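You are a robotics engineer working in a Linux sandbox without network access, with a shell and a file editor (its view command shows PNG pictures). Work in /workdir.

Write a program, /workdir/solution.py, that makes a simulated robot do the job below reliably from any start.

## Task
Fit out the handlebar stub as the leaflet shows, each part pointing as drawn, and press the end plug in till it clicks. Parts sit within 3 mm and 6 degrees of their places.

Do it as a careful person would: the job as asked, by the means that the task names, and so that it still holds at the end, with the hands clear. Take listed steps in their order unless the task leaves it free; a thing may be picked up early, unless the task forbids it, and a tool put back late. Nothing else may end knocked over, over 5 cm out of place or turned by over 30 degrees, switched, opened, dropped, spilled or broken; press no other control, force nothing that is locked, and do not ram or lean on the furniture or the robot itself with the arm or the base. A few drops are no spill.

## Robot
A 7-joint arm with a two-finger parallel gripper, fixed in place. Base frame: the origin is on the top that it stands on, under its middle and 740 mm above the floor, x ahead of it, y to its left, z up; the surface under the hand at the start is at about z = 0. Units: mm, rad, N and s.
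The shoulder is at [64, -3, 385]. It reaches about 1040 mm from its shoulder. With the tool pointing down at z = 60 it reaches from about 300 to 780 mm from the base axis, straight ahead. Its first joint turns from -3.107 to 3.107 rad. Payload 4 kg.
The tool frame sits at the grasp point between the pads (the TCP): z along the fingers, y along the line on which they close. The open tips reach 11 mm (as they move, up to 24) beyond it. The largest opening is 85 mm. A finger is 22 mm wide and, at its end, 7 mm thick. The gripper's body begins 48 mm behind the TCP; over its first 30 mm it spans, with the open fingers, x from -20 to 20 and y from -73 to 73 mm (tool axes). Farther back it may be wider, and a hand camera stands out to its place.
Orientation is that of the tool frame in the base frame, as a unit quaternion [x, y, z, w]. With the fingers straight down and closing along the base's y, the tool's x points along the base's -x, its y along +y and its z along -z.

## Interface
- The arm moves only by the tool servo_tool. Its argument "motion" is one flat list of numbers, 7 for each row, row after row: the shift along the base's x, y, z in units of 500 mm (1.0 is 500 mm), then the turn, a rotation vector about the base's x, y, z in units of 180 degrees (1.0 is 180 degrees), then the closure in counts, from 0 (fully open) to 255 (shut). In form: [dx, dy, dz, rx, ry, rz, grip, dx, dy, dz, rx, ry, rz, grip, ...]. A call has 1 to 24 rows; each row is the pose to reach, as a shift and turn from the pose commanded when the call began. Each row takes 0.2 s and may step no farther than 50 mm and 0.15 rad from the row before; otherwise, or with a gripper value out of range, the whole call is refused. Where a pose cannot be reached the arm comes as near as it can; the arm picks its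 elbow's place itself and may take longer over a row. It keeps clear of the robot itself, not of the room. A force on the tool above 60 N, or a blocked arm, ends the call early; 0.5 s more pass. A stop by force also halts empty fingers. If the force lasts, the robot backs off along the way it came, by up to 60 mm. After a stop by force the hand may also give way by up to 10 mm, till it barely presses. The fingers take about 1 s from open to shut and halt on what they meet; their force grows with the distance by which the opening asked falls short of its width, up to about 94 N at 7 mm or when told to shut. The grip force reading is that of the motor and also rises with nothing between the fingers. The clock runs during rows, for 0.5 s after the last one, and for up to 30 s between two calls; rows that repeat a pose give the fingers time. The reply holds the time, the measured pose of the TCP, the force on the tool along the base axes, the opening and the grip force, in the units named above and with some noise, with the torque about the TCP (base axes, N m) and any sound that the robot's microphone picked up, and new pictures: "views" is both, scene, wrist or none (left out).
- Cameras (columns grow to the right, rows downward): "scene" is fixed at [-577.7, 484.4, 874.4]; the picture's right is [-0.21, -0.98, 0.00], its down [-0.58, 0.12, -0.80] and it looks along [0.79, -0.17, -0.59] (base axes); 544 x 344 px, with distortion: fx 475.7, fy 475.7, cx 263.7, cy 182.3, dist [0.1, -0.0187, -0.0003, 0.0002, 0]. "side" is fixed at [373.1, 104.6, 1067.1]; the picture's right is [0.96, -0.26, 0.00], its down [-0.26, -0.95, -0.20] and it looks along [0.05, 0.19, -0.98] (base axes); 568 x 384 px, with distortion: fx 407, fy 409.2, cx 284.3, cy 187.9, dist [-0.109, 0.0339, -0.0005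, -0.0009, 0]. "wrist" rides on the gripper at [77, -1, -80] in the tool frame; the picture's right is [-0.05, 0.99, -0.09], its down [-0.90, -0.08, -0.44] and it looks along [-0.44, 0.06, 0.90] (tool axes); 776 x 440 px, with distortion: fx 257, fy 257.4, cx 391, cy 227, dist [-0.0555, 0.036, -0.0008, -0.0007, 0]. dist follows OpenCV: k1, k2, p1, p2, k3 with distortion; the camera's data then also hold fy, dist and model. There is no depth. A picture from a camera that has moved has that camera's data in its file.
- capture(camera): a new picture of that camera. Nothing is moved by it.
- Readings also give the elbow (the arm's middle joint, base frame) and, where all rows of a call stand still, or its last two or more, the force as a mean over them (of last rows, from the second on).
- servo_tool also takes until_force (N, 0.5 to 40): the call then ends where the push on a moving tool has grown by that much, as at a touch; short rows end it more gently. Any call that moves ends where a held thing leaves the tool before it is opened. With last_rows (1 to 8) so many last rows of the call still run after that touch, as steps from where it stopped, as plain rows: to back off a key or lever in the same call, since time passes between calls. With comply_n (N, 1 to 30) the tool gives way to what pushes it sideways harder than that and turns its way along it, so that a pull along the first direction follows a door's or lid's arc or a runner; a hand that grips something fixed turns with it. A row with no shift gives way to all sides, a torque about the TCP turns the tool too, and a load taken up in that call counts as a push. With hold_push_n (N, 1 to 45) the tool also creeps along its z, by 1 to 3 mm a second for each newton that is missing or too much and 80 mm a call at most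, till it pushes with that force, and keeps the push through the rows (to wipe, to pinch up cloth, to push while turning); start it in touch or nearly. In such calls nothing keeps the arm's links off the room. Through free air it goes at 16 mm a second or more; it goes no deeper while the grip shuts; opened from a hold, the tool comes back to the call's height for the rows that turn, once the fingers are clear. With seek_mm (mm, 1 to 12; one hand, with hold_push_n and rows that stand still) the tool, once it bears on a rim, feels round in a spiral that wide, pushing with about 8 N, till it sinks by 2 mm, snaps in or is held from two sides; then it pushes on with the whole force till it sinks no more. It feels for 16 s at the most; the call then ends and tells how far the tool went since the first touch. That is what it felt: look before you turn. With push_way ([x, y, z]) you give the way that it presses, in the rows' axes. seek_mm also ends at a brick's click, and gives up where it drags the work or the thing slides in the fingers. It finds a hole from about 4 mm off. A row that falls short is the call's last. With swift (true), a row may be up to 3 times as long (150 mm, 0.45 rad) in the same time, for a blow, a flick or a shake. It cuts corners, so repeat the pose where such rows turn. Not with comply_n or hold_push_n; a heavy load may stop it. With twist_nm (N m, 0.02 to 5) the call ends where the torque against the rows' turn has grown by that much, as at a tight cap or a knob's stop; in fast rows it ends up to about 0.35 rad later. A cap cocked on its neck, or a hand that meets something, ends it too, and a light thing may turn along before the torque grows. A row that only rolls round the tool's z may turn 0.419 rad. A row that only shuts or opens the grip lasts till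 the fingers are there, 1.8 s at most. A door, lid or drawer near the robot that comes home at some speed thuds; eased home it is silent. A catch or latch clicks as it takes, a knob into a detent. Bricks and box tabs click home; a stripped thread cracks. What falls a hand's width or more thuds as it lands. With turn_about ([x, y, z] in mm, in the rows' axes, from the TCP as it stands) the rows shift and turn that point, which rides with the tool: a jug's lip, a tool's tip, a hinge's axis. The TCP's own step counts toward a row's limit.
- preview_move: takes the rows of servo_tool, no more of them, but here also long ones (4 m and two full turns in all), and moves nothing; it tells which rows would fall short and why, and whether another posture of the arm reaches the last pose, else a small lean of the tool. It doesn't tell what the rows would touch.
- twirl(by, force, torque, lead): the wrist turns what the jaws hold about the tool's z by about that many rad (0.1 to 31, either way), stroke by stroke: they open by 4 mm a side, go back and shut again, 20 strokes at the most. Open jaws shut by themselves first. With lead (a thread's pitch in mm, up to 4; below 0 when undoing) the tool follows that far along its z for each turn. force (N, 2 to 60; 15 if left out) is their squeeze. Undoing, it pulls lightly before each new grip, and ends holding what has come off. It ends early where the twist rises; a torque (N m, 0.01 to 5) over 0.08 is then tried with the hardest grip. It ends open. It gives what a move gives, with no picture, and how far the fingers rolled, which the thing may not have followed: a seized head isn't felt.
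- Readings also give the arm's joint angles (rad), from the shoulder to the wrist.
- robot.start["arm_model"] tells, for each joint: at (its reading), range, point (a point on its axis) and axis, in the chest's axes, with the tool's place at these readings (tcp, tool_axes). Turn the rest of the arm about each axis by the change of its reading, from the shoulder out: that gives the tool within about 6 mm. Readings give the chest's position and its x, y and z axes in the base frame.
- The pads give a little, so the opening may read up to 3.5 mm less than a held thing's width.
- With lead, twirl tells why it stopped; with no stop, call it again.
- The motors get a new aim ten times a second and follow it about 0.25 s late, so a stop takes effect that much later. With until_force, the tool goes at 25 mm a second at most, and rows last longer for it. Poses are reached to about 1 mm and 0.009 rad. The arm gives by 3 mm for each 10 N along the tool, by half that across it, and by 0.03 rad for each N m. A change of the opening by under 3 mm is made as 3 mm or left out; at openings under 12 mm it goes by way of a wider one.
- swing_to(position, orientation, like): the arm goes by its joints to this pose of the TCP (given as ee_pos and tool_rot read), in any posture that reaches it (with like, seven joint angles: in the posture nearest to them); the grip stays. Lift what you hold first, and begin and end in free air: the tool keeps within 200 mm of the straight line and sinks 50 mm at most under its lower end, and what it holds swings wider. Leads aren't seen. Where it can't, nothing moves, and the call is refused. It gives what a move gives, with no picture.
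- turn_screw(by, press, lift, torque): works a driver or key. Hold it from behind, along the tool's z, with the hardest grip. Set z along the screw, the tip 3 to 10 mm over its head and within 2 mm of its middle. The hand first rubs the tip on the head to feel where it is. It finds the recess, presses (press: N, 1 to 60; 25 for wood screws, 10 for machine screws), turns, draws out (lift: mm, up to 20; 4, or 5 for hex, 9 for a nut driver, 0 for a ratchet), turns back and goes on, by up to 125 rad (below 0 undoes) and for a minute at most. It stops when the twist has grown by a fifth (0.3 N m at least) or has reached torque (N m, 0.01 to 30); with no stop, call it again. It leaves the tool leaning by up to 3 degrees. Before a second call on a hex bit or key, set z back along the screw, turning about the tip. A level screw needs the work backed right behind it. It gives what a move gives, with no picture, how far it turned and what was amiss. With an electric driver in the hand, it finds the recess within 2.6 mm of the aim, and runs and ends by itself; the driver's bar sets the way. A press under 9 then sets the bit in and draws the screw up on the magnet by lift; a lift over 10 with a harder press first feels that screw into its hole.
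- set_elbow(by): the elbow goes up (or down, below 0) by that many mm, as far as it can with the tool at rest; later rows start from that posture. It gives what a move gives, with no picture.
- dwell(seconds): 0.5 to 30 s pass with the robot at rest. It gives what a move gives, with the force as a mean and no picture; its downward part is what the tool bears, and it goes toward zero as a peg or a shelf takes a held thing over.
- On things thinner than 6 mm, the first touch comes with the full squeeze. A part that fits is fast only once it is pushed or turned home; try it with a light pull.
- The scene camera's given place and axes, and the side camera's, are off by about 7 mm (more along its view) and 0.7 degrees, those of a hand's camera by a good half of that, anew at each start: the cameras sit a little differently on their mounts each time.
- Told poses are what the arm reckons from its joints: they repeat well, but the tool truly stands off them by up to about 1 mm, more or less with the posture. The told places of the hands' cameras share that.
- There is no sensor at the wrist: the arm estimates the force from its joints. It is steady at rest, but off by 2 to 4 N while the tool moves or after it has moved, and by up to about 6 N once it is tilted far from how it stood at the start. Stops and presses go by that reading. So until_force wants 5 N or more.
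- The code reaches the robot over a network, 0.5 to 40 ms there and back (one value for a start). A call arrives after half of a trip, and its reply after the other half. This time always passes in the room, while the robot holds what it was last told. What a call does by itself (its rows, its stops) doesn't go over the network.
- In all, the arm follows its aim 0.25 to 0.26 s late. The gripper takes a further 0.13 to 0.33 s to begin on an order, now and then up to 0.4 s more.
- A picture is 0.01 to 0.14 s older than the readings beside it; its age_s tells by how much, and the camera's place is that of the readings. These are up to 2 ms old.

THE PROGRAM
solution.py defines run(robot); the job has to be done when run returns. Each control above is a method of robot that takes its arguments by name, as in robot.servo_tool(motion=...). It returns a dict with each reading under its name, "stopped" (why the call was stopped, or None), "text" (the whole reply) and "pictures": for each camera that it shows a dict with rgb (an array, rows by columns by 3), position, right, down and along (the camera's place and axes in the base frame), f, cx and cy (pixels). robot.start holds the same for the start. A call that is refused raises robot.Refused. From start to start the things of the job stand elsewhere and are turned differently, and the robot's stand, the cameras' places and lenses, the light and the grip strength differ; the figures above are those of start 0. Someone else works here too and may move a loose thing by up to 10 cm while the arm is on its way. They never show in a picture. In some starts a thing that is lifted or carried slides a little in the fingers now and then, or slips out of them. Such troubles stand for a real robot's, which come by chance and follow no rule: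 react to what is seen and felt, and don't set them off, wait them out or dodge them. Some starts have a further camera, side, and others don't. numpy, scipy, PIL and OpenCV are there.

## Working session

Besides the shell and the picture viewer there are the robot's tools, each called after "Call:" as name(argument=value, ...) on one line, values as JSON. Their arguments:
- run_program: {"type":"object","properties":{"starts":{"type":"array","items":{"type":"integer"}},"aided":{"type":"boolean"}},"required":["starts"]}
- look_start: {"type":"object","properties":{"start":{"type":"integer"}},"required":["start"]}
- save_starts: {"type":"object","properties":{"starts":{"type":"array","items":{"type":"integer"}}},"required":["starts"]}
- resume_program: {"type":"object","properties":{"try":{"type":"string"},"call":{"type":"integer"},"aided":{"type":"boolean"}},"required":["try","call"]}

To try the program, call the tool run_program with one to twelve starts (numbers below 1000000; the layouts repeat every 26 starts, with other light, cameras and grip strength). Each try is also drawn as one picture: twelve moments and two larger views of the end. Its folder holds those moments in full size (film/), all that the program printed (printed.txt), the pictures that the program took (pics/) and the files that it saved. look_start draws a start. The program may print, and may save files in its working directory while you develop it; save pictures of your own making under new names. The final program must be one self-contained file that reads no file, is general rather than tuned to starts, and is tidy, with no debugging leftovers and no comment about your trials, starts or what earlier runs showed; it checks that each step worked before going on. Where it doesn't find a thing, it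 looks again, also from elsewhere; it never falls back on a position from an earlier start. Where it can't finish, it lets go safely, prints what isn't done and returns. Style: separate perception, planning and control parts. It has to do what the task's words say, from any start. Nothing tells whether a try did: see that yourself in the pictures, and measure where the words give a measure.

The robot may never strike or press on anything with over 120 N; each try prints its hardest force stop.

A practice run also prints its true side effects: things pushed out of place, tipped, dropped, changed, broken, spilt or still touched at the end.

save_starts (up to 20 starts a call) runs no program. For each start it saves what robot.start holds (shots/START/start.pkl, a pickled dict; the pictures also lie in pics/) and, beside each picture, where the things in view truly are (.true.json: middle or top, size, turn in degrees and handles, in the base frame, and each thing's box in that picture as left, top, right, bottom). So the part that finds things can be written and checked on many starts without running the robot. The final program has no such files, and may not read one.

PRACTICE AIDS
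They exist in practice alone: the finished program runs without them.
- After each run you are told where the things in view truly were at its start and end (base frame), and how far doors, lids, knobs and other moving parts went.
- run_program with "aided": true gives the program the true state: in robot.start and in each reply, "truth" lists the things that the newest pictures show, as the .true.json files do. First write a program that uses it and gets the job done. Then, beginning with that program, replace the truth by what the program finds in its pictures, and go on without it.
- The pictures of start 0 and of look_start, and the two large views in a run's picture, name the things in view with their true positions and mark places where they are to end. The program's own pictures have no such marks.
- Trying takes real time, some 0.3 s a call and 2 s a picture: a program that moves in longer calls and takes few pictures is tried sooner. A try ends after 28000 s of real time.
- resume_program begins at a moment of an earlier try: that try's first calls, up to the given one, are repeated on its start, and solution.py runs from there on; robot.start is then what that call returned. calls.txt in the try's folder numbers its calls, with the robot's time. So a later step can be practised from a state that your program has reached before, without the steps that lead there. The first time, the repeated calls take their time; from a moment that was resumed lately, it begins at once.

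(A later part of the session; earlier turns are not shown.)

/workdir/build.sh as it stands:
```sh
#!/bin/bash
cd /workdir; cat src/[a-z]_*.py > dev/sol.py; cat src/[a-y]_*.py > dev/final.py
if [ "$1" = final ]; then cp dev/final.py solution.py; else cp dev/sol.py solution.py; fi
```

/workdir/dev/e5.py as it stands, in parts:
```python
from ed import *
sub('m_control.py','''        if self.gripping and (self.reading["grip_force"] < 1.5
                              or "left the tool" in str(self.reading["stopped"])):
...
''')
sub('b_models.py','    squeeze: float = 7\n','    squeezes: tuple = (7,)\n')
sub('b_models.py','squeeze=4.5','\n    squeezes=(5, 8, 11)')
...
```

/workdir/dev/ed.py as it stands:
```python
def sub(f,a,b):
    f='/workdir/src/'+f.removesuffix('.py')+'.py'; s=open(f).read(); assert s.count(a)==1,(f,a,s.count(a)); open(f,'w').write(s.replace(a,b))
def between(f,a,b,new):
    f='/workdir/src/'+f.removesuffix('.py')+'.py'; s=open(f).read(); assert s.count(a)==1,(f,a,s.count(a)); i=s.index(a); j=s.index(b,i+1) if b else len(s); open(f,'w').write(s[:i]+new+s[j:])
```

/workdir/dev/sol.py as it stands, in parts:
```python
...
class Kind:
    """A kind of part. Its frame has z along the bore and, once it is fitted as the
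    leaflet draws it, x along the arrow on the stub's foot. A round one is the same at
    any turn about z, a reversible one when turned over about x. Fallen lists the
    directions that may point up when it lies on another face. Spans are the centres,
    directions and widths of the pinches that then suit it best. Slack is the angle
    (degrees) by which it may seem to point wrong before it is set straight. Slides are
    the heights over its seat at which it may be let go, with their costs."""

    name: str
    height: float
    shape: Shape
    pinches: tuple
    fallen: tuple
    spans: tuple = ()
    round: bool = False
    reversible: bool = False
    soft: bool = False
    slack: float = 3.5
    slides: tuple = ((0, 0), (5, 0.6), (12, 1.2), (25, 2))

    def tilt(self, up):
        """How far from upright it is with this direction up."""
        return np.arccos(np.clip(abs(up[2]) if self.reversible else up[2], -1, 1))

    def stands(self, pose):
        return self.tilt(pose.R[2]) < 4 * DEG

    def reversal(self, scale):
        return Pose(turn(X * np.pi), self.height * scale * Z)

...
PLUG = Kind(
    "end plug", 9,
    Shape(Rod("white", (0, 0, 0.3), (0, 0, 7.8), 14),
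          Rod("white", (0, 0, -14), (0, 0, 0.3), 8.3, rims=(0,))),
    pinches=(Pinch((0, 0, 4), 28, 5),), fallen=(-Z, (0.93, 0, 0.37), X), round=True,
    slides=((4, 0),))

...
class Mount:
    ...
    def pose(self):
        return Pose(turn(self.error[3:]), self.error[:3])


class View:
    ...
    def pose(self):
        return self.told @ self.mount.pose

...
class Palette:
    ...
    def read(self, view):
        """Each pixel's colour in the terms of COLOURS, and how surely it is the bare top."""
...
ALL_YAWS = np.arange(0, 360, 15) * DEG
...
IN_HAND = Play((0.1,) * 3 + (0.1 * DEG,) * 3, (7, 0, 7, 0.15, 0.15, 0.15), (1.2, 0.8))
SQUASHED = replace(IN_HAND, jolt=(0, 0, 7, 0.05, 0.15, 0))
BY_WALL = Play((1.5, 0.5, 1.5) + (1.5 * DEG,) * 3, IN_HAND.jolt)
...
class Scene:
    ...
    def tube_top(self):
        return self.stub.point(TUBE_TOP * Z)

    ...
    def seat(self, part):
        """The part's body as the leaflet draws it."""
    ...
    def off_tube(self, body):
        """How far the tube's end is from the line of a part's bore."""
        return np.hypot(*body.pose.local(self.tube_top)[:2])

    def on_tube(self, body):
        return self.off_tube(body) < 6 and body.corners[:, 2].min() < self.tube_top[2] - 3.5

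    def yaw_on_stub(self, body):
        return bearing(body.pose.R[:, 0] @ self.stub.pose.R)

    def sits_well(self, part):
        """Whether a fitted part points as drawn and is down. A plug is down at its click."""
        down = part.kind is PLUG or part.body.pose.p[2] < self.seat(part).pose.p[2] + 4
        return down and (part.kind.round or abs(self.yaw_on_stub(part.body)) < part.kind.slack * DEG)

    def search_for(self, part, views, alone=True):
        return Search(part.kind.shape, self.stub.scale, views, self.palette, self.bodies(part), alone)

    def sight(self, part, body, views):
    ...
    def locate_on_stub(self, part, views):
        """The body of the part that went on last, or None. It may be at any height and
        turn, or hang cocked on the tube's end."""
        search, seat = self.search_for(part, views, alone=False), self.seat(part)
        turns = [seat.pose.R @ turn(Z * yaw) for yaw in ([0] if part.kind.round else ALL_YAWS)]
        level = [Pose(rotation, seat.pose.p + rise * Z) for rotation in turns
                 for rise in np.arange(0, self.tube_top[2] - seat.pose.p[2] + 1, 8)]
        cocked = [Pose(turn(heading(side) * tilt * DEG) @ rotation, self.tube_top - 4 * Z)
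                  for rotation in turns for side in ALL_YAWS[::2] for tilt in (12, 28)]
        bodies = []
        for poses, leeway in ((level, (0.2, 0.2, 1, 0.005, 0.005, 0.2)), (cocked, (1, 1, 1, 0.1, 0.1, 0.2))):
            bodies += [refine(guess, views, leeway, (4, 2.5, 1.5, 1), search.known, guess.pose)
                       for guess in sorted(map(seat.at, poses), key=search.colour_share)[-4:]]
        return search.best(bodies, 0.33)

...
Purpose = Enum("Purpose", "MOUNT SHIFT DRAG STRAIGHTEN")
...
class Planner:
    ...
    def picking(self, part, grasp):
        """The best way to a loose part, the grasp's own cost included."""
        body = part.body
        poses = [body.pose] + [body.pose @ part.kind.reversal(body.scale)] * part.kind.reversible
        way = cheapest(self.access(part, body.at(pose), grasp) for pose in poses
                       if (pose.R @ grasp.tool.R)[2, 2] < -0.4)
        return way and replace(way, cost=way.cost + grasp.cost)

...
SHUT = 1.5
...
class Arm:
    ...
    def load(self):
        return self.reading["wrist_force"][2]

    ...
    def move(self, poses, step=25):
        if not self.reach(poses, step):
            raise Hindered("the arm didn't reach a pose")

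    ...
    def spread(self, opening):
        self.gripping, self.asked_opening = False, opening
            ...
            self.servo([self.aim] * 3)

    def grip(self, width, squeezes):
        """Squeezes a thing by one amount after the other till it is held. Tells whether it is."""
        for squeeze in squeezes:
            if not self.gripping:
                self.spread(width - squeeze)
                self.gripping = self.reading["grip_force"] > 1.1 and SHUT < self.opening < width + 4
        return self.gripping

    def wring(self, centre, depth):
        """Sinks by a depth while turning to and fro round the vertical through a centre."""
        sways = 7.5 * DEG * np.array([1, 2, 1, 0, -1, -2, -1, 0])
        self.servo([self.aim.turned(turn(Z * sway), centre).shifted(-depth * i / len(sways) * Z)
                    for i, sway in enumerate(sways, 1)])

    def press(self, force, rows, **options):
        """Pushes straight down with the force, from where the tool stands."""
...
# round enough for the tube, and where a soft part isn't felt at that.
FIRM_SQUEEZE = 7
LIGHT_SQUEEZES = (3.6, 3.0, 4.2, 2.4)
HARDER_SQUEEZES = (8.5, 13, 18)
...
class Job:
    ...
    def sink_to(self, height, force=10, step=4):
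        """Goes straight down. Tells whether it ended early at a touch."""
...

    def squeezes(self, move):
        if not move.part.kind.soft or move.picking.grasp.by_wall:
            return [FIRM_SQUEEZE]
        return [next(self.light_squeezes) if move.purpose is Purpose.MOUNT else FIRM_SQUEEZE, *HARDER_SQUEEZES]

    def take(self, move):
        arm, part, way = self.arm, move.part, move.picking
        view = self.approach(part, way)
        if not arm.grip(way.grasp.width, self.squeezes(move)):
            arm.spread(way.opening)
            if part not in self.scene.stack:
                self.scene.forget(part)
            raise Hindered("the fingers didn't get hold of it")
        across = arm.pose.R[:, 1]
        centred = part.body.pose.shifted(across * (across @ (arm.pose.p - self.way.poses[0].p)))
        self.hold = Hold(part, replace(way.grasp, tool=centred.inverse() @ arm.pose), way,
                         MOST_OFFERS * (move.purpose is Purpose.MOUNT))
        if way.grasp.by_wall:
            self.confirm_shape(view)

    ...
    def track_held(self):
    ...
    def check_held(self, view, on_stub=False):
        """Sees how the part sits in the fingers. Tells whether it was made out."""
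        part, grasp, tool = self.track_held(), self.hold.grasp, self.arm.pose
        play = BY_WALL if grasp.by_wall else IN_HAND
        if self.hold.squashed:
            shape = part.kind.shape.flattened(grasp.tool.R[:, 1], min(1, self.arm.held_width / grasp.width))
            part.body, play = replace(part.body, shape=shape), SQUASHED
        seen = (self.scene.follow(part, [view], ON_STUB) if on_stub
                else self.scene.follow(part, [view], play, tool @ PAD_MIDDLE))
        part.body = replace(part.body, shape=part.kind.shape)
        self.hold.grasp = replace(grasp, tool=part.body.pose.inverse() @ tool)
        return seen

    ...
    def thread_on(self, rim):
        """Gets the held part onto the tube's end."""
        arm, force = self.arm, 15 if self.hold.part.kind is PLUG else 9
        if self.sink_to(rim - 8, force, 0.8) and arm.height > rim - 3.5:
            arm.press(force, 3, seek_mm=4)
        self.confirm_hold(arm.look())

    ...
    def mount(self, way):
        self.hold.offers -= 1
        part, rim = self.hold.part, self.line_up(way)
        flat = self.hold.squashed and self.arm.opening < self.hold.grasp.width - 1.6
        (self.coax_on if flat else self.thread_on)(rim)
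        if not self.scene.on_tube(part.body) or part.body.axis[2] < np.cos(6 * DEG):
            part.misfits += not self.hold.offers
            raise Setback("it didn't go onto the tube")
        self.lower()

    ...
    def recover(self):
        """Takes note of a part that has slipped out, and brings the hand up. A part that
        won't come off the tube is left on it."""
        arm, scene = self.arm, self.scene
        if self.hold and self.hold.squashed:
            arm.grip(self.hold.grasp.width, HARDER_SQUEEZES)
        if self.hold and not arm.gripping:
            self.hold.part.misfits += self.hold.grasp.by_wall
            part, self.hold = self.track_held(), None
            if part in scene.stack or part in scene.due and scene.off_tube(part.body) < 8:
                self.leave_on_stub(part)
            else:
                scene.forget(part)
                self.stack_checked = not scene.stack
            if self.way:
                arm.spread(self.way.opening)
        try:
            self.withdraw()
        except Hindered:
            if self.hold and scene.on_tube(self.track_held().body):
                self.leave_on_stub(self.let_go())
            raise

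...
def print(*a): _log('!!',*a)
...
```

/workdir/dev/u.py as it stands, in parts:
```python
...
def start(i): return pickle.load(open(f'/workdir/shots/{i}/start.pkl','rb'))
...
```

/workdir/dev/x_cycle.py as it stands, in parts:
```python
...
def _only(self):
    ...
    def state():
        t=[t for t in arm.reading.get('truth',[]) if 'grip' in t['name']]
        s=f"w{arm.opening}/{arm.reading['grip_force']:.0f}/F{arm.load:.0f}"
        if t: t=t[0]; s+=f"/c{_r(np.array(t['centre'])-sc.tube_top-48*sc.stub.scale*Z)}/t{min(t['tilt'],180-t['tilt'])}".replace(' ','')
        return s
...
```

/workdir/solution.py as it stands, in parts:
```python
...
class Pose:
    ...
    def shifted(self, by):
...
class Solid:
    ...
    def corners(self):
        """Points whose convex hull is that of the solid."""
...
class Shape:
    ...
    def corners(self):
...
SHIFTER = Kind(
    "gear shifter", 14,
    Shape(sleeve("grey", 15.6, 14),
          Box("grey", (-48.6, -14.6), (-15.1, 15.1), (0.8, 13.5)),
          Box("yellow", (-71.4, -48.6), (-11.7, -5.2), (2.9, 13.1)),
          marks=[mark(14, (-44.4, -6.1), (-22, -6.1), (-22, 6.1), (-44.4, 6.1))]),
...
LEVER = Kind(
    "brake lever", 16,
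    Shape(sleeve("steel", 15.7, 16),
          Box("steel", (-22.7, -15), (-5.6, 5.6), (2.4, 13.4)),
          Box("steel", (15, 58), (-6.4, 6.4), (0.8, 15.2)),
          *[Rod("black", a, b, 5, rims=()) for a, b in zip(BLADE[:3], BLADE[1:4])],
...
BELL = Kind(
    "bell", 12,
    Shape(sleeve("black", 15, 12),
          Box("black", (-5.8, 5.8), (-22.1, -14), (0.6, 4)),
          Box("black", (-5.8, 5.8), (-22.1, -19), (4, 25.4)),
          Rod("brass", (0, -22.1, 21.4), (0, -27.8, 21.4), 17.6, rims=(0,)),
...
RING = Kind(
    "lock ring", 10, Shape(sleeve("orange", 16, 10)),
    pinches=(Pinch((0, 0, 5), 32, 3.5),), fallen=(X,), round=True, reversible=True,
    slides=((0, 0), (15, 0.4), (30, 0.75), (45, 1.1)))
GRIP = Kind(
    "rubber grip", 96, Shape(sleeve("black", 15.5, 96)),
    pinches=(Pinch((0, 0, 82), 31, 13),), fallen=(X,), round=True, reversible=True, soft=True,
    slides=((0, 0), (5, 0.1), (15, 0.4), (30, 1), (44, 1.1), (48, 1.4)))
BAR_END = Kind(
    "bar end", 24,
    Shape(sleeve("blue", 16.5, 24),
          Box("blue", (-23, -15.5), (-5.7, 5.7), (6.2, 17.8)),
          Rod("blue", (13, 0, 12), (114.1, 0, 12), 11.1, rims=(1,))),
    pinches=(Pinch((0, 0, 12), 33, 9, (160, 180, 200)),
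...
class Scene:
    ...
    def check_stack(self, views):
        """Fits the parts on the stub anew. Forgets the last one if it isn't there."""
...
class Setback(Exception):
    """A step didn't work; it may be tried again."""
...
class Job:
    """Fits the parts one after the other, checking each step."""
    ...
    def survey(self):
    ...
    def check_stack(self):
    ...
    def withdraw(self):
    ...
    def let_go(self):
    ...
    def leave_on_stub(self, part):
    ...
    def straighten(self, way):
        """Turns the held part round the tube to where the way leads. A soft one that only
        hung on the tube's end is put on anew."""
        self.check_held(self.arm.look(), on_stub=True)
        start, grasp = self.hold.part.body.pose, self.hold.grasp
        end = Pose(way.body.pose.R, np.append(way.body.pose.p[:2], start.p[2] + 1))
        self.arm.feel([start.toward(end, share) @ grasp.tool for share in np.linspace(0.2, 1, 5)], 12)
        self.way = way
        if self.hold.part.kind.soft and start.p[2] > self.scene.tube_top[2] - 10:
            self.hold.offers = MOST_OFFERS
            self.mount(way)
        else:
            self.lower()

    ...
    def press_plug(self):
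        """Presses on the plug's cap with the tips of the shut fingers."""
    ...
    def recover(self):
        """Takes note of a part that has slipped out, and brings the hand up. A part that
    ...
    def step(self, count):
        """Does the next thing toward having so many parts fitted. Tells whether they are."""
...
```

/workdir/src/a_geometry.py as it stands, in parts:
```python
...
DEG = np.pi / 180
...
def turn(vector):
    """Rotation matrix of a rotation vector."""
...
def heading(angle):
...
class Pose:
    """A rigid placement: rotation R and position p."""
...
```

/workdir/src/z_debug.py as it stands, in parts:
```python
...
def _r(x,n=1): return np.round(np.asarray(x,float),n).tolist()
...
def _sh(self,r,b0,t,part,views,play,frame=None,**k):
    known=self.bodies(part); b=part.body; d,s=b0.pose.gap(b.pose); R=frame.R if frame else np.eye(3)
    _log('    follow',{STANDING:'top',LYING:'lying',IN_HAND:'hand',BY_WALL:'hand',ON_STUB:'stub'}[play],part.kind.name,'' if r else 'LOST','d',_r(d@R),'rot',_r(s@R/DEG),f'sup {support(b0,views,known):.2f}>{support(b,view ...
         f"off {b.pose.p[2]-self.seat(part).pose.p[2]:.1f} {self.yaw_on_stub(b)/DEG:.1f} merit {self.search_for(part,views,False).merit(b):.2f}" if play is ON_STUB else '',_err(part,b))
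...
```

```bash
cd /workdir; cat > dev/t48.py <<'E'
import glob,pickle,sys,os,re
import numpy as np
for d in sorted(sum([glob.glob('/workdir/runs/'+a+'*') for a in sys.argv[1:]],[])):
    if not os.path.exists(d+'/rec.pkl') or not os.path.exists(d+'/log.txt'): continue
    L=open(d+'/log.txt').read()
    if 'snap' not in L: continue
    rec=pickle.load(open(d+'/rec.pkl','rb'))
    T=next((r[2]['truth'] for r in rec[::-1] if not isinstance(r[2],str) and r[2].get('truth')),None)
    sc=re.search(r'scene .*\] (\S+) top',L)[1]
    off=re.findall(r'stub end plug.* off (\S+)',L)[-1]
    ls=L.split('\n'); i=[k for k,l in enumerate(ls) if 'snap' in l][0]
    s=' '.join(re.sub(r'.*?(\d+r) \[.*?\] (.*?)-> \[.*, (.*?)\] F \[.*, (.*?)\] w \S+ \S+ +(.*)',r'(\2\3 \4 \5)',l).replace('  ','') for l in ls[i-3:i+1])
    if T:
        g=lambda n:[t for t in T if n in t['name']][0]
        print(d[14:],sc,'off',off,'plug-barend',round(g('plug')['centre'][2]-g('bar end')['centre'][2],1),s)
    else: print(d[14:],sc,'off',off,s)
E
python dev/t48.py 03 04 05 | cut -c1-250
```

```text
040_start22 0.942 off 1.1 plug-barend 11.0 (10 231.6 0.0 ) (8 223.6 0.0 touch) (8 223.2 -0.0 touch) (25 218.5 25.0 snap )
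040_start24 1.055 off 1.7 plug-barend 12.0 (8 255.6 2.0 touch) (8 255.6 2.0 touch) (25 254.7 25.0 ) (45 249.5 45.0 snap )
040_start25 0.943 off 3.4 plug-barend 11.0 (10 241.6 2.0 ) (8 233.6 2.0 touch) (8 233.5 2.0 touch) (25 231.0 24.0 snap )
050_start18 0.966 off 0.9 plug-barend 12.0 #659 1688s swing-> [458.0, 247.1, 294.4] F [-1.0, 1.0, 0.0] w 85.2 0.0  (294.4 0.0 ) (10 235.9 1.0 ) (8 223.0 3.0 snap touch)
050_start19 1.058 off 0.8 plug-barend 13.0 (8 254.5 2.0 touch) (8 254.5 1.0 touch) (25 251.9 25.0 ) (45 246.9 44.0 snap )
050_start24 1.056 off 2.1 plug-barend 12.0 (8 255.6 3.0 touch) (8 255.6 3.0 touch) (25 254.4 25.0 ) (45 249.7 45.0 snap )
051_start26 0.947 off 1.1 plug-barend 11.0 (10 241.6 3.0 ) (8 233.8 2.0 touch) (8 233.8 2.0 touch) (25 227.9 24.0 snap )
051_start27 1.023 off 1.2 plug-barend 12.0 (8 244.9 0.0 touch) (8 245.0 0.0 touch) (25 243.5 24.0 ) (45 238.6 44.0 snap )
051_start28 1.041 off 0.4 plug-barend 13.0 (8 246.1 0.0 touch) (8 246.0 0.0 touch) (25 245.0 24.0 ) (45 239.4 46.0 snap )
052_start23 1.005 off 0.5 plug-barend 11.0 (10 252.8 0.0 ) (8 244.6 2.0 touch) (8 243.5 2.0 touch) (25 238.8 25.0 snap )
052_start31 1.018 off 1.2 plug-barend 12.0 #335 824s swing-> [345.4, 261.7, 299.6] F [0.0, -0.0, -0.0] w 85.2 0.0  (300.4 -0.0 ) (10 253.5 0.0 ) (8 239.8 2.0 snap touch)
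```

```bash
cd /workdir; python dev/sm.py 040_ 050_ 051_ 052_ | sed 's/ .*|/ |/' | cut -c1-260; grep -A14 "snap" runs/040_start25/log.txt | cut -c1-200
```

```text
040_start22 | shifter 0.0/2.3(0.6)/0.50 lever -0.0/-2.3(-1.0)/0.50 bell 0.1/-1.5(-0.2)/0.53 ring 0.1/0.0/0.55 grip 0.0/0.0/0.63 end 0.8/-1.2(0.2)/0.66 plug 1.1/0.0/0.71
040_start23 | shifter -0.1/0.1(0.4)/0.62
040_start24 | shifter 0.2/0.1(-0.4)/0.56 lever 0.1/1.5(-0.9)/0.50 bell 0.0/1.2(-0.3)/0.55 ring 0.1/-0.0/0.60 grip 0.0/-0.0/0.62 end 1.0/-1.5/0.57 plug 1.7/0.0/0.78
040_start25 | shifter 0.1/1.2(0.1)/0.51 lever 0.1/-0.5(-0.7)/0.52 bell 0.1/-1.6(-1.7)/0.48 ring 0.0/-0.0/0.62 grip 0.0/0.0/0.57 end 0.6/-0.8/0.62 plug 3.4/-0.0/0.76
050_start18 | shifter 0.1/0.9(0.7)/0.56 lever 0.1/0.7(0.5)/0.46 bell 0.0/0.5(0.3)/0.37 ring 0.3/0.0/0.42 grip 0.0/0.0/0.73 end 0.8/0.5(0.3)/0.62 plug 0.9/0.0/0.72
050_start19 | shifter 0.1/-1.7(0.3)/0.56 lever 0.1/-1.8(-0.7)/0.52 bell 0.0/0.1(0.2)/0.26 ring 0.1/0.0/0.44 grip 0.0/-0.0/0.69 end 0.8/-1.0(0.1)/0.63 plug 0.8/0.0/0.75
050_start23 | shifter -0.0/1.6(0.8)/0.61 lever 0.1/0.0(0.2)/0.70 bell 0.1/1.2(0.4)/0.55 ring 0.1/-0.0/0.62
050_start24 | shifter 0.1/0.7(0.1)/0.55 lever 0.1/0.6(-0.9)/0.51 bell 0.1/-1.2(0.3)/0.55 ring 0.1/0.0/0.61 grip 0.0/-0.0/0.64 end 1.1/0.1(0.5)/0.56 plug 2.1/-0.0/0.78
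051_start23 | shifter -0.0/0.6(-0.2)/0.62 lever 0.1/-0.8(0.4)/0.61 bell 0.1/-0.4(-0.2)/0.54 ring 0.3/0.0/0.67 grip 0.0/0.0/0.75 end 0.4/-1.0(0.2)/0.69
051_start26 | shifter 0.1/0.3/0.41 lever 0.1/-0.6(0.1)/0.53 bell 0.1/-2.4(1.3)/0.48 ring 0.1/-0.0/0.47 grip 0.0/-0.0/0.66 end 0.5/-0.3(0.4)/0.65 plug 1.1/0.0/0.75
051_start27 | shifter 0.1/-0.3(0.2)/0.54 lever 0.0/-1.5(-1.0)/0.50 bell 0.1/-0.8(-0.3)/0.55 ring 0.1/0.0/0.58 grip 0.0/0.0/0.65 end 0.9/-0.7(-0.2)/0.63 plug 1.2/-0.0/0.79
051_start28 | shifter -0.1/0.1(0.4)/0.60 lever 0.2/-0.7(-0.5)/0.53 bell 0.2/-0.7(-0.4)/0.42 ring 0.5/0.0/0.34 grip 0.0/-0.0/0.74 end 1.2/-4.1(0.1)/0.61 plug 0.4/0.0/0.79
052_start23 | shifter -0.0/0.4(0.4)/0.61 lever 0.1/-0.5(-0.5)/0.59 bell 0.1/-0.1(-0.1)/0.56 ring 0.2/-0.0/0.65 grip 0.0/0.0/0.77 end 1.0/-0.9(0.1)/0.69 plug 0.5/0.0/0.77
052_start29 | shifter 0.1/1.2(0.2)/0.57 lever 0.2/-0.3(-1.4)/0.54 bell 0.0/0.5(0.4)/0.53 ring 0.8/0.0/0.44 grip 0.0/-0.0/0.71 end 1.6/0.9(-0.2)/0.67 plug 0.0/0.0/0.17LOST
052_start30 | shifter 0.0/-0.2(-0.2)/0.52 lever -0.0/-0.8(0.1)/0.54
052_start31 | shifter 0.0/-0.6(0.1)/0.57 lever 0.1/-0.4(0.3)/0.55 bell 0.0/0.8(0.4)/0.56 ring 0.1/-0.0/0.57 grip 0.0/0.0/0.69 end 0.6/-0.6(0.1)/0.69 plug 1.2/0.0/0.70
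      #399 934s servo 8r [0.0, 0.0, 0.0] 25 -> [318.9, 282.3, 231.0] F [-4.0, -6.0, 24.0] w 0.0 45.8  snap   
      #400 936s servo 5r [0.0, 0.0, 74.1] -> [318.2, 281.3, 295.1] F [0.0, -0.0, 0.0] w 0.0 40.9     
      #401 937s servo 2r [0.7, 1.0, 10.0] -> [319.7, 282.8, 304.8] F [2.0, 0.0, 0.0] w 0.0 40.7     
      #402 939s servo 3r [0.0, 0.0, 0.0] -> [319.7, 282.6, 304.6] F [2.0, 0.0, 0.0] w 85.2 0.0     
      #403 942s swing  -> [280.3, 270.9, 309.0] F [1.0, -1.0, 1.0] w 85.2 0.1     
      #404 944s swing  -> [242.5, 258.1, 309.2] F [2.0, -1.0, 0.0] w 85.2 0.1     
      #405 944s servo 1r [0.0, 0.0, 0.0] -> [242.6, 258.2, 309.2] F [1.0, -1.0, 0.0] w 85.2 0.1 PIC    
      #406 947s swing  -> [274.3, 293.5, 312.6] F [1.0, -0.0, 1.0] w 85.2 0.0     
      #407 950s swing  -> [305.3, 327.0, 312.7] F [1.0, -1.0, 1.0] w 85.2 0.0     
      #408 953s swing  -> [335.9, 360.7, 309.6] F [1.0, 0.0, 0.0] w 85.2 0.0     
      #409 953s servo 1r [0.0, 0.0, 0.0] -> [335.9, 360.4, 309.4] F [0.0, 0.0, 0.0] w 85.2 0.0 PIC    
      #410 957s swing  -> [361.6, 294.1, 311.9] F [0.0, -0.0, 1.0] w 85.2 0.1     
      #411 960s swing  -> [377.7, 228.0, 309.5] F [1.0, 0.0, 1.0] w 85.2 0.1     
      #412 961s servo 1r [0.0, 0.0, 0.0] -> [377.7, 228.1, 309.5] F [1.0, 0.0, 1.0] w 85.2 0.1 PIC    
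    follow stub gear shifter  d [-0.1, -0.0, 0.0] rot [-0.0, 0.0, 0.1] sup 0.38>0.38 off 0.1 1.2 merit 0.51  | err [0.2, -0.0, -0.5] yaw 0.1 tilt 0/0
```

```bash
cd /workdir; grep -A22 "snap" runs/040_start25/log.txt | grep follow | cut -c1-200; grep "follow stub" runs/040_start25/log.txt | grep -E "grip|ring|bar end" | cut -c1-190; cat > dev/t49.py <<'E'
import glob,pickle,sys,os,re
import numpy as np
for d in sorted(sum([glob.glob('/workdir/runs/'+a+'*') for a in sys.argv[1:]],[])):
    if not os.path.exists(d+'/rec.pkl') or not os.path.exists(d+'/log.txt'): continue
    L=open(d+'/log.txt').read()
    if 'snap' not in L: continue
    rec=pickle.load(open(d+'/rec.pkl','rb'))
    T={}
    for r in rec[-12:]:
        if not isinstance(r[2],str):
            for t in r[2].get('truth') or []: T[t['name']]=t
    sc=float(re.search(r'scene .*\] (\S+) top',L)[1])
    base=[t for n,t in T.items() if 'shifter' in n]
    if not base: continue
    z0=base[0]['centre'][2]
    print(d[14:],sc,' '.join(f"{n.split()[-1]} {(t['centre'][2]-z0)/sc:.1f}" for n,t in sorted(T.items(),key=lambda a:a[1]['centre'][2]) if t['centre'][2]>z0+20))
E
python dev/t49.py 04 05
```

```text
    follow stub gear shifter  d [-0.1, -0.0, 0.0] rot [-0.0, 0.0, 0.1] sup 0.38>0.38 off 0.1 1.2 merit 0.51  | err [0.2, -0.0, -0.5] yaw 0.1 tilt 0/0
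    follow stub brake lever  d [-0.0, -0.0, 0.0] rot [-0.0, -0.1, 0.0] sup 0.44>0.45 off 0.1 -0.5 merit 0.52  | err [0.0, -0.1, -1.5] yaw -0.7 tilt 1/0
    follow stub bell  d [-0.0, -0.0, 0.0] rot [0.0, 0.0, -0.4] sup 0.49>0.49 off 0.1 -1.6 merit 0.48  | err [-1.0, 0.5, -1.3] yaw -1.7 tilt 0/0
    follow stub bar end  d [0.1, -0.0, 0.1] rot [0.0, -0.2, 0.0] sup 0.53>0.54 off 0.6 -0.8 merit 0.62  | err [-2.1, -1.0, -2.4] yaw 0.0 tilt 1/1
    follow stub end plug  d [-0.0, -0.0, -2.7] rot [-0.0, -0.0, -0.0] sup 0.55>0.74 off 3.4 -0.0 merit 0.76  | err [-0.2, -0.1, -0.7] yaw 0.0 tilt 0/0
    follow stub lock ring  d [0.0, 0.0, 0.0] rot [-0.0, 0.0, 0.0] sup 0.46>0.46 off 0.0 -0.0 merit 0.56  | err [-0.2, -0.0, -2.9] yaw 0.0 tilt 0/2
    follow stub rubber grip  d [0.0, -0.1, 0.0] rot [0.1, 0.1, 0.0] sup 0.58>0.58 off 0.0 0.0 merit 0.57  | err [-1.1, -0.2, -3.8] yaw 0.0 tilt 0/0
    follow stub lock ring  d [-0.0, -0.0, 0.0] rot [0.0, -0.0, -0.0] sup 0.49>0.47 off 0.0 -0.0 merit 0.62  | err [-0.2, -0.1, -3.8] yaw 0.0 tilt 0/0
    follow stub bar end  d [0.1, 0.1, 0.3] rot [0.0, -0.7, -0.7] sup 0.46>0.51 off 0.3 -0.7 merit 0.62  | err [-2.2, -1.0, -3.3] yaw 0.2 tilt 1/1
    follow stub bar end  d [0.1, 0.0, 0.2] rot [0.0, -0.5, -0.2] sup 0.48>0.53 off 0.4 -0.8 merit 0.60  | err [-2.1, -1.0, -2.7] yaw 0.0 tilt 1/1
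    follow stub bar end  d [0.1, -0.0, 0.1] rot [0.0, -0.2, 0.0] sup 0.53>0.54 off 0.6 -0.8 merit 0.62  | err [-2.1, -1.0, -2.4] yaw 0.0 tilt 1/1
040_start22 0.942 shaft 37.2 ring 40.3 wheel 40.3 bell 43.5 wheel 59.4 lever 60.5 flange 74.3 nut 88.1 grip 93.4 leaflet 104.0 end 163.5 plug 175.2
040_start24 1.055 shaft 26.5 wheel 29.4 ring 40.8 bell 43.6 wheel 45.5 flange 57.8 lever 60.7 nut 69.2 leaflet 89.1 grip 94.8 end 164.9 plug 176.3
040_start25 0.943 shaft 38.2 wheel 41.4 bell 43.5 lever 60.4 wheel 61.5 flange 76.4 nut 90.1 grip 95.4 leaflet 117.7 ring 149.5 end 166.5 plug 178.2
050_start18 0.966 shaft 36.2 wheel 39.3 ring 40.4 bell 42.4 wheel 59.0 lever 60.0 flange 72.5 nut 87.0 grip 93.2 leaflet 99.4 end 162.5 plug 174.9
050_start19 1.058 shaft 30.2 wheel 33.1 bell 42.5 wheel 50.1 lever 59.5 flange 63.3 nut 75.6 leaflet 89.8 grip 93.6 ring 146.5 end 162.6 plug 174.9
050_start24 1.056 shaft 26.5 wheel 29.4 ring 40.7 bell 43.6 wheel 45.5 flange 57.8 lever 60.6 nut 69.1 leaflet 89.0 grip 94.7 end 164.8 plug 176.1
051_start26 0.947 shaft 35.9 wheel 39.1 ring 40.1 bell 42.2 wheel 58.1 lever 59.1 flange 72.9 nut 86.6 grip 92.9 leaflet 114.0 end 162.6 plug 174.2
051_start27 1.023 shaft 33.2 wheel 36.2 ring 40.1 bell 43.0 wheel 54.7 lever 59.6 flange 67.4 nut 81.1 leaflet 91.9 grip 92.9 end 163.2 plug 175.0
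051_start28 1.041 shaft 34.6 wheel 37.5 bell 43.2 wheel 55.7 lever 60.5 flange 69.2 nut 82.6 grip 94.1 leaflet 108.5 ring 147.0 end 163.3 plug 175.8
052_start23 1.005 shaft 29.9 wheel 32.8 ring 39.8 bell 42.8 wheel 49.8 lever 59.7 flange 61.7 nut 74.6 leaflet 92.5 grip 93.5 end 163.2 plug 174.1
052_start31 1.018 shaft 29.5 wheel 32.4 ring 40.3 bell 43.2 wheel 49.1 lever 59.9 flange 61.9 nut 73.7 grip 94.3 leaflet 106.1 end 164.0 plug 175.8
```

```bash
cd /workdir; cat > dev/t50.py <<'E'
import glob,pickle,sys,os,re
import numpy as np
for d in sorted(sum([glob.glob('/workdir/runs/'+a+'*') for a in sys.argv[1:]],[])):
    if not os.path.exists(d+'/rec.pkl') or not os.path.exists(d+'/log.txt'): continue
    L=open(d+'/log.txt').read()
    rec=pickle.load(open(d+'/rec.pkl','rb'))
    T={}
    for r in rec[:40]:
        if not isinstance(r[2],str):
            for t in r[2].get('truth') or []: T[t['name']]=t
    m=re.search(r'scene (\[.*?\]).*\] (\S+) top (\S+)',L)
    if not T or not m: continue
    s=[t for n,t in T.items() if 'stub' in n][0]; g=[t for n,t in T.items() if 'grip' in n][0]; b=[t for n,t in T.items() if 'bar end' in n][0]
    print(d[14:],m[1],m[2],m[3],'| stub',s['centre'],s['size'],'top',s['centre'][2]+s['size'][2]/2,'grip',g['size'],'bar end',b['size'])
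E
python dev/t50.py 040 05
```

```text
Traceback (most recent call last):
  File "/workdir/dev/t50.py", line 13, in <module>
    s=[t for n,t in T.items() if 'stub' in n][0]; g=[t for n,t in T.items() if 'grip' in n][0]; b=[t for n,t in T.items() if 'bar end' in n][0]
      ~~~~~~~~~~~~~~~~~~~~~~~~~~~~~~~~~~~~~~~^^^
IndexError: list index out of range
```

```bash
cd /workdir; python - <<'E'
import pickle
rec=pickle.load(open('runs/040_start25/rec.pkl','rb'))
for t in rec[0][2]['truth']: print(str(t)[:220])
E
grep "^scene" runs/040_start25/log.txt
```

```text
{'name': 'gear shifter', 'centre': [558.0, 367.0, 6.0], 'size': [85.0, 31.0, 14.0], 'yaw': -151.0, 'tilt': 0, 'foot_top_z': [-1.0, 13.0]}
{'name': 'brake lever', 'centre': [202.0, 390.0, 50.0], 'size': [85.0, 31.0, 102.0], 'yaw': 147.0, 'tilt': 0, 'foot_top_z': [-1.0, 101.0]}
{'name': 'brass bell', 'centre': [549.0, 245.0, 19.0], 'size': [35.0, 54.0, 38.0], 'yaw': 57.0, 'tilt': 0, 'foot_top_z': [-1.0, 38.0]}
{'name': 'lock ring', 'centre': [369.0, 387.0, 4.0], 'size': [31.0, 31.0, 10.0], 'yaw': 76.0, 'tilt': 0, 'foot_top_z': [-1.0, 9.0]}
{'name': 'rubber grip', 'centre': [316.0, 166.0, 46.0], 'size': [30.0, 30.0, 92.0], 'yaw': 84.0, 'tilt': 0, 'foot_top_z': [-1.0, 92.0]}
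{'name': 'lock ring', 'centre': [414.0, 291.0, 4.0], 'size': [31.0, 31.0, 10.0], 'yaw': -122.0, 'tilt': 0, 'foot_top_z': [-1.0, 9.0]}
{'name': 'blue bar end', 'centre': [510.0, 128.0, 11.0], 'size': [133.0, 32.0, 23.0], 'yaw': -3.0, 'tilt': 1, 'foot_top_z': [-1.0, 23.0]}
{'name': 'end plug', 'centre': [269.0, 435.0, 11.0], 'size': [27.0, 27.0, 22.0], 'yaw': -35.0, 'tilt': 0, 'foot_top_z': [-1.0, 22.0]}
scene [318.8, 282.0, 0.1] yaw 1.9 up [0.0, 0.0, 1.0] 0.943 top 194.9 mount [2.2, 3.9, 5.4] 21s
```

```bash
cd /workdir; cat > dev/t50.py <<'E'
import glob,pickle,sys,os,re
import numpy as np
for d in sorted(sum([glob.glob('/workdir/runs/'+a+'*') for a in sys.argv[1:]],[])):
    if not os.path.exists(d+'/rec.pkl') or not os.path.exists(d+'/log.txt'): continue
    L=open(d+'/log.txt').read()
    rec=pickle.load(open(d+'/rec.pkl','rb'))
    T={}
    for r in rec[:30]:
        if not isinstance(r[2],str):
            for t in r[2].get('truth') or []: T[t['name']]=t
    m=re.search(r'scene \[.*?, .*?, (.*?)\].*\] (\S+) top (\S+) mount (.*\])',L)
    if not T or not m: continue
    g=lambda k:[t for n,t in T.items() if k in n][0]
    s=[max(g('grip')['size'])/96,max(g('bar end')['size'])/137.1,max(g('shifter')['size'])/87]
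    z=g('grip')['foot_top_z'][0]
    print(d[14:],'z',m[1],z,'scale',m[2],np.round(s,3),'top',m[3],round(z+206.5*s[0],1),m[4],'tube',[float(x) for x in re.findall(r'tube \[.*, (.*)\]',L)[:4]])
E
python dev/t50.py 040 05
```

```text
040_start22 z -9.9 -9.0 scale 0.942 [0.948 0.956 0.966] top 184.6 186.7 [1.4, -3.7, 6.4] tube [0.05, 0.0, -0.0, -0.0]
040_start23 z -2.3 -2.0 scale 1.005 [1.01  1.014 1.023] top 205.2 206.7 [4.3, -2.5, 8.4] tube [0.07, -0.0]
040_start24 z -3.7 -4.0 scale 1.055 [1.062 1.072 1.08 ] top 214.1 215.4 [-0.5, 1.3, 0.9] tube [0.01, 0.0, -0.0, -0.0]
040_start25 z 0.1 -1.0 scale 0.943 [0.958 0.97  0.977] top 194.9 196.9 [2.2, 3.9, 5.4] tube [0.02, 0.0, -0.0, -0.0]
050_start18 z -10.6 -9.0 scale 0.966 [0.969 0.977 0.977] top 188.9 191.0 [-0.5, 1.3, 3.2] tube [0.04, 0.0, -0.0, -0.0]
050_start19 z -5.8 -5.0 scale 1.058 [1.062 1.065 1.08 ] top 212.6 214.4 [-2.6, -0.5, 8.8] tube [0.01, 0.0, 0.0, 0.01]
050_start23 z -3.1 -2.0 scale 1.008 [1.01  1.014 1.023] top 205.0 206.7 [4.3, -2.6, 8.3] tube [0.07, -0.0, -0.01, -0.0]
050_start24 z -4.0 -4.0 scale 1.056 [1.062 1.072 1.08 ] top 214.0 215.4 [-0.6, 1.4, 0.8] tube [0.02, -0.0, -0.0, -0.0]
051_start23 z -2.3 -2.0 scale 1.005 [1.01  1.014 1.023] top 205.2 206.7 [4.3, -2.7, 8.4] tube [-0.0, -0.0, -0.0, -0.0]
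051_start26 z -1.4 0.0 scale 0.947 [0.948 0.956 0.966] top 194.2 195.7 [-1.1, 1.5, 1.1] tube [0.0, -0.0, -0.0, -0.0]
051_start27 z -7.0 -6.0 scale 1.023 [1.021 1.036 1.046] top 204.3 204.8 [0.7, -0.6, 1.9] tube [-0.0, -0.0, -0.0, -0.0]
051_start28 z -9.1 -9.0 scale 1.041 [1.042 1.05  1.057] top 205.8 206.1 [2.0, -0.2, -3.5] tube [0.09, 0.12, -0.01, -0.01]
052_start23 z -2.2 -2.0 scale 1.005 [1.01  1.014 1.023] top 205.4 206.7 [4.3, -2.6, 8.4] tube [-0.0, -0.0, -0.0, -0.0]
052_start29 z -6.8 -5.0 scale 1.07 [1.073 1.08  1.08 ] top 214.3 216.6 [-1.1, -3.1, 3.7] tube [-0.0, -0.0, 0.0, 0.0]
052_start30 z -1.8 -2.0 scale 0.989 [1.    1.007 1.011] top 202.5 204.5 [3.5, 5.5, -1.9] tube [0.0, 0.0, -0.0, -0.0]
052_start31 z -4.8 -5.0 scale 1.018 [1.021 1.028 1.034] top 205.5 205.8 [-0.5, 2.4, -0.4] tube [-0.0, -0.0, -0.0, -0.0]
```

```bash
cd /workdir; cp -r src dev/src_old4; python - <<'E'
import sys; sys.path.insert(0,'/workdir/dev')
from ed import *
between('m_control','    def grip(self','    def wring','''    def grip(self, width, squeezes, force=0):
        """Squeezes a thing by one amount after the other till it is held with the force.
        Tells whether it is held at all."""
        for squeeze in squeezes:
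            if not self.gripping or self.reading["grip_force"] < force:
                self.spread(width - squeeze)
                self.gripping = self.reading["grip_force"] > 1.1 and SHUT < self.opening < width + 4
        return self.gripping

''')
sub('p_job','FIRM_SQUEEZE = 7\n','FIRM_SQUEEZES, FIRM_FORCE = (7, 11), 40\n')
between('p_job','    def squeezes(self, move)','    def take(','''    def close_on(self, move):
        """Grips the part as hard as suits it. Tells whether it is held."""
        grasp = move.picking.grasp
        if not move.part.kind.soft or grasp.by_wall:
            return self.arm.grip(grasp.width, FIRM_SQUEEZES, FIRM_FORCE)
        first = next(self.light_squeezes) if move.purpose is Purpose.MOUNT else FIRM_SQUEEZES[0]
        return self.arm.grip(grasp.width, (first, *HARDER_SQUEEZES))

''')
sub('p_job','if not arm.grip(way.grasp.width, self.squeezes(move)):','if not self.close_on(move):')
sub('p_job','''        arm, force = self.arm, 15 if self.hold.part.kind is PLUG else 9
        if self.sink_to(rim - 8, force, 0.8) and arm.height > rim - 3.5:
            arm.press(force, 3, seek_mm=4)
''','''        arm, kind = self.arm, self.hold.part.kind
        self.sink_to(rim - kind.lead - 4, kind.push, 0.8)
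        if arm.height > rim - kind.lead - 0.5:
            arm.press(kind.push, 3, seek_mm=4)
''')
sub('p_job','''        play = BY_WALL if grasp.by_wall else IN_HAND
''','''        play = BY_WALL if grasp.by_wall else IN_HAND
        if part.kind is PLUG and self.scene.on_tube(part):
            play = PUSHED
''')
sub('p_job','shape=shape), SQUASHED','shape=shape), PUSHED')
sub('f_scene','SQUASHED =','PUSHED =')
sub('p_job','self.scene.on_tube(part.body) or','self.scene.on_tube(part) or')
sub('p_job','scene.on_tube(self.track_held().body)','scene.on_tube(self.track_held())')
between('f_scene','    def on_tube(','    def yaw_on_stub','''    def on_tube(self, part):
        return self.off_tube(part.body) < 6 and part.body.bottom < self.tube_top[2] - part.kind.lead

''')
sub('b_models','''    the heights over its seat at which it may be let go, with their costs."""''','''    the heights over its seat at which it may be let go, with their costs. Lead is how
    far it has to be on the tube to stay there, and push the force that this may take."""''')
sub('b_models','''    slides: tuple = ((0, 0), (5, 0.6), (12, 1.2), (25, 2))
''','''    slides: tuple = ((0, 0), (5, 0.6), (12, 1.2), (25, 2))
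    lead: float = 3.5
    push: float = 9
''')
sub('b_models','''    slides=((4, 0),))''','''    slides=((4, 0),), lead=5, push=18)''')
between('f_scene','    def sits_well(','    def search_for','''    def sits_well(self, part):
        """Whether a fitted part points as drawn and is down. A plug is down at its click."""
        if part.kind is PLUG:
            return part.kind.tilt(part.body.axis) < 10 * DEG
        down = part.body.pose.p[2] < self.seat(part).pose.p[2] + 4
        return down and (part.kind.round or abs(self.yaw_on_stub(part.body)) < part.kind.slack * DEG)

''')
between('f_scene','        level = [Pose(rotation, seat','        bodies = []','''        level = [Pose(rotation, seat.pose.p + rise * Z) for rotation in turns
                 for rise in np.arange(0, self.tube_top[2] - seat.bottom + 1, 8)]
        on_end = Pose(p=(seat.pose.p[2] - seat.bottom) * Z)
        cocked = [Pose(turn(heading(side) * tilt * DEG) @ rotation, self.tube_top - 4 * Z) @ on_end
                  for rotation in turns for side in ALL_YAWS[::2] for tilt in (12, 28, 44)]
''')
E
grep -n "corners\[:, 2\].min()" src/*.py | wc -l; sed -i 's/\.corners\[:, 2\]\.min()/.bottom/g' src/[f-p]_*.py; grep -n "class Body" -A75 src/a_geometry.py
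```

```text
5
409:class Body:
410-    """A shape at a place and in a size."""
411-
412-    shape: Shape
413-    pose: Pose
414-    scale: float = 1.0
415-
416-    def at(self, pose):
417-        return replace(self, pose=pose)
418-
419-    def point(self, own):
420-        return self.pose(np.asarray(own) * self.scale)
421-
422-    def own(self, points):
423-        return self.pose.local(points) / self.scale
424-
425-    def distance(self, points):
426-        return self.shape.distance(self.own(points)) * self.scale
427-
428-    def hides(self, points, eye):
429-        return self.shape.hides(self.own(points), self.own(eye), 0.8)
430-
431-    def distance_moved(self, other):
432-        return np.linalg.norm(self.corners - other.corners, axis=1).max()
433-
434-    @cached_property
435-    def skin(self):
436-        return self.point(self.shape.skin(4 if np.ptp(self.shape.corners) < 300 else 12))
437-
438-    @property
439-    def middle(self):
440-        return self.point(self.shape.middle)
441-
442-    @property
443-    def corners(self):
444-        return self.point(self.shape.corners)
445-
446-    @property
447-    def axis(self):
448-        return self.pose.R[:, 2]
```

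```bash
cd /workdir; python - <<'E'
import sys; sys.path.insert(0,'/workdir/dev')
from ed import *
sub('a_geometry','''    @property
    def axis(self):
        return self.pose.R[:, 2]''','''    @property
    def bottom(self):
        return self.corners[:, 2].min()

    @property
    def axis(self):
        return self.pose.R[:, 2]''')
sub('p_job','''        """Turns the held part round the tube to where the way leads. A soft one that only
        hung on the tube's end is put on anew."""''','''        """Turns the held part round the tube to where the way leads. A plug or a soft part
        that only hung on the tube's end is put on anew."""''')
sub('p_job','''        start, grasp = self.hold.part.body.pose, self.hold.grasp
''','''        start, grasp, kind = self.hold.part.body.pose, self.hold.grasp, self.hold.part.kind
''')
sub('p_job','if self.hold.part.kind.soft and start.p[2]','if (kind is PLUG or kind.soft) and start.p[2]')
E
cat > dev/x_plug.py <<'E'

LEAFLET_ORDER=(PLUG,GRIP,SHIFTER,LEVER,BELL,RING,RING,BAR_END)
def _only(self):
    self.survey(); sc=self.scene; arm=self.arm; n=[0]
    def state():
        t=[t for t in arm.reading.get('truth',[]) if 'plug' in t['name']]
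        s=f"w{arm.opening}/{arm.reading['grip_force']:.0f}/F{arm.load:.0f}"
        if t: t=t[0]; s+=f"/c{_r(np.array(t['centre'])-sc.tube_top-11*sc.stub.scale*Z)}/t{t['tilt']}".replace(' ','')
        return s
    lo=self.lower
    def lower():
        n[0]+=1; print('ON',state(),arm.clicked)
        if n[0]==1 or arm.clicked:
            arm.heard=''; self.withdraw(); raise Setback('next')
        if n[0]==2:
            arm.move([arm.aim.shifted((sc.tube_top[2]-self.track_held().body.bottom+1)*Z)],3); arm.move([arm.aim.shifted(3*arm.pose.R[:,0])],3)
            arm.move([arm.aim.shifted(-2*Z)],3)
            return self.leave_on_stub(self.let_go())
        lo()
    self.lower=lower
    for _ in range(14):
        try:
            if self.step(1): break
        except Setback as e:
            print(e)
    self.press_plug(); self.recover(); self.check_stack()
Job.run=_only
E
./build.sh; cat dev/x_plug.py >> solution.py; sed -i 's/{STANDING:/{PUSHED:"pushed",STANDING:/' src/z_debug.py solution.py; grep -n "PUSHED" solution.py | cut -c1-120
```

```text
1171:PUSHED = replace(IN_HAND, jolt=(0, 0, 7, 0.05, 0.15, 0))
2309:            play = PUSHED
2312:            part.body, play = replace(part.body, shape=shape), PUSHED
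2642:    _log('    follow',{PUSHED:"pushed",STANDING:'top',LYING:'lying',IN_HAND:'hand',BY_WALL:'hand',ON_STUB:'stub'}[p
```

Call:
run_program(starts=[29,18,26], aided=true)

```text
start 29: the program ran to its end; ended at 246 s after 114 calls; force stops 0; side effects: none; picture: runs/056_start29/film.png
truly, at the start (base frame, mm): gear shifter middle [772.0, 362.0, 2.0], turned -46.0 degrees; brake lever middle [410.0, 378.0, 51.0], turned -71.0 degrees; brass bell middle [584.0, 287.0, 16.0], turned 109.0 degrees; lock ring middle [408.0, 149.0, 0.0], turned -72.0 degrees; rubber grip middle [323.0, 273.0, 46.0], turned -124.0 degrees; lock ring middle [545.0, 207.0, 0.0], turned 40.0 degrees; blue bar end middle [623.0, 56.0, 7.0], turned 157.0 degrees; end plug middle [467.0, 348.0, 7.0], turned 11.0 degrees; felt wheel middle [164.0, 243.0, 81.0], turned 2.0 degrees; worn wheel middle [164.0, 243.0, 62.0], turned 2.0 degrees
truly, at the end (base frame, mm): gear shifter middle [772.0, 362.0, 2.0], turned -46.0 degrees; brake lever middle [410.0, 378.0, 51.0], turned -71.0 degrees; brass bell middle [584.0, 287.0, 16.0], turned 109.0 degrees; lock ring middle [408.0, 149.0, 0.0], turned -72.0 degrees; rubber grip middle [323.0, 273.0, 46.0], turned -124.0 degrees; lock ring middle [545.0, 207.0, 0.0], turned 40.0 degrees; blue bar end middle [623.0, 56.0, 7.0], turned 157.0 degrees; end plug middle [453.0, 264.0, 213.0], turned -110.0 degrees; brass thumb nut middle [164.0, 243.0, 108.0], turned 2.0 degrees; clamping flange middle [164.0, 243.0, 95.0], turned 2.0 degrees; felt wheel middle [164.0, 243.0, 81.0], turned 2.0 degrees; worn wheel middle [164.0, 243.0, 62.0], turned 2.0 degrees; handlebar leaflet middle [570.0, 555.0, 125.0],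 turned 4.0 degrees

start 18: the program ran to its end; ended at 295 s after 138 calls; force stops 0; side effects: none; picture: runs/056_start18/film.png
truly, at the start (base frame, mm): gear shifter middle [429.0, 142.0, -3.0], turned 25.0 degrees; brake lever middle [662.0, 149.0, 42.0], turned 164.0 degrees; brass bell middle [537.0, 269.0, 10.0], turned 21.0 degrees; lock ring middle [704.0, 386.0, -4.0], turned 11.0 degrees; rubber grip middle [342.0, 249.0, 37.0], turned 107.0 degrees; lock ring middle [338.0, 328.0, -4.0], turned -78.0 degrees; blue bar end middle [800.0, 218.0, 2.0], turned -53.0 degrees; end plug middle [296.0, 67.0, 2.0], turned 56.0 degrees; brass thumb nut middle [169.0, 229.0, 103.0], turned 2.0 degrees; clamping flange middle [169.0, 229.0, 89.0], turned 2.0 degrees; felt wheel middle [169.0, 229.0, 76.0], turned 2.0 degrees
truly, at the end (base frame, mm): gear shifter middle [429.0, 142.0, -3.0], turned 25.0 degrees; brake lever middle [662.0, 149.0, 42.0], turned 164.0 degrees; brass bell middle [537.0, 269.0, 10.0], turned 21.0 degrees; lock ring middle [704.0, 386.0, -4.0], turned 11.0 degrees; rubber grip middle [342.0, 249.0, 37.0], turned 107.0 degrees; lock ring middle [338.0, 328.0, -4.0], turned -78.0 degrees; blue bar end middle [800.0, 218.0, 2.0], turned -53.0 degrees; end plug middle [459.0, 248.0, 188.0], turned 37.0 degrees; brass thumb nut middle [169.0, 229.0, 103.0], turned 2.0 degrees; clamping flange middle [169.0, 229.0, 89.0], turned 2.0 degrees; felt wheel middle [169.0, 229.0, 76.0], turned 2.0 degrees; worn wheel middle [169.0, 229.0, 57.0], turned 2.0 degrees; handlebar leaflet middle [612.0, 550.0, 115.0], turned 7.0 degrees

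start 26: the program ran to its end; ended at 253 s after 119 calls; force stops 0; side effects: none; picture: runs/056_start26/film.png
truly, at the start (base frame, mm): gear shifter middle [436.0, 219.0, 7.0], turned 64.0 degrees; brake lever middle [479.0, 441.0, 50.0], turned -68.0 degrees; brass bell middle [288.0, 412.0, 19.0], turned -139.0 degrees; lock ring middle [657.0, 321.0, 5.0], turned -64.0 degrees; rubber grip middle [143.0, 333.0, 45.0], turned 31.0 degrees; lock ring middle [538.0, 163.0, 5.0], turned 38.0 degrees; blue bar end middle [617.0, 238.0, 11.0], turned 12.0 degrees; end plug middle [382.0, 394.0, 11.0], turned -112.0 degrees; brass thumb nut middle [83.0, 282.0, 110.0], turned 6.0 degrees
truly, at the end (base frame, mm): gear shifter middle [436.0, 219.0, 7.0], turned 64.0 degrees; brake lever middle [479.0, 441.0, 50.0], turned -68.0 degrees; brass bell middle [288.0, 412.0, 19.0], turned -139.0 degrees; lock ring middle [657.0, 321.0, 5.0], turned -64.0 degrees; rubber grip middle [143.0, 333.0, 45.0], turned 31.0 degrees; lock ring middle [538.0, 163.0, 5.0], turned 38.0 degrees; blue bar end middle [617.0, 238.0, 11.0], turned 12.0 degrees; end plug middle [371.0, 320.0, 193.0], turned 118.0 degrees; brass thumb nut middle [83.0, 282.0, 110.0], turned 6.0 degrees; clamping flange middle [83.0, 282.0, 97.0], turned 6.0 degrees; felt wheel middle [83.0, 282.0, 83.0], turned 6.0 degrees; worn wheel middle [83.0, 282.0, 65.0], turned 6.0 degrees; handlebar leaflet middle [461.0, 635.0, 136.0], turned 5.0 degrees; arbor shaft middle [83.0, 282.0, 62.0], turned 6.0 degrees
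```

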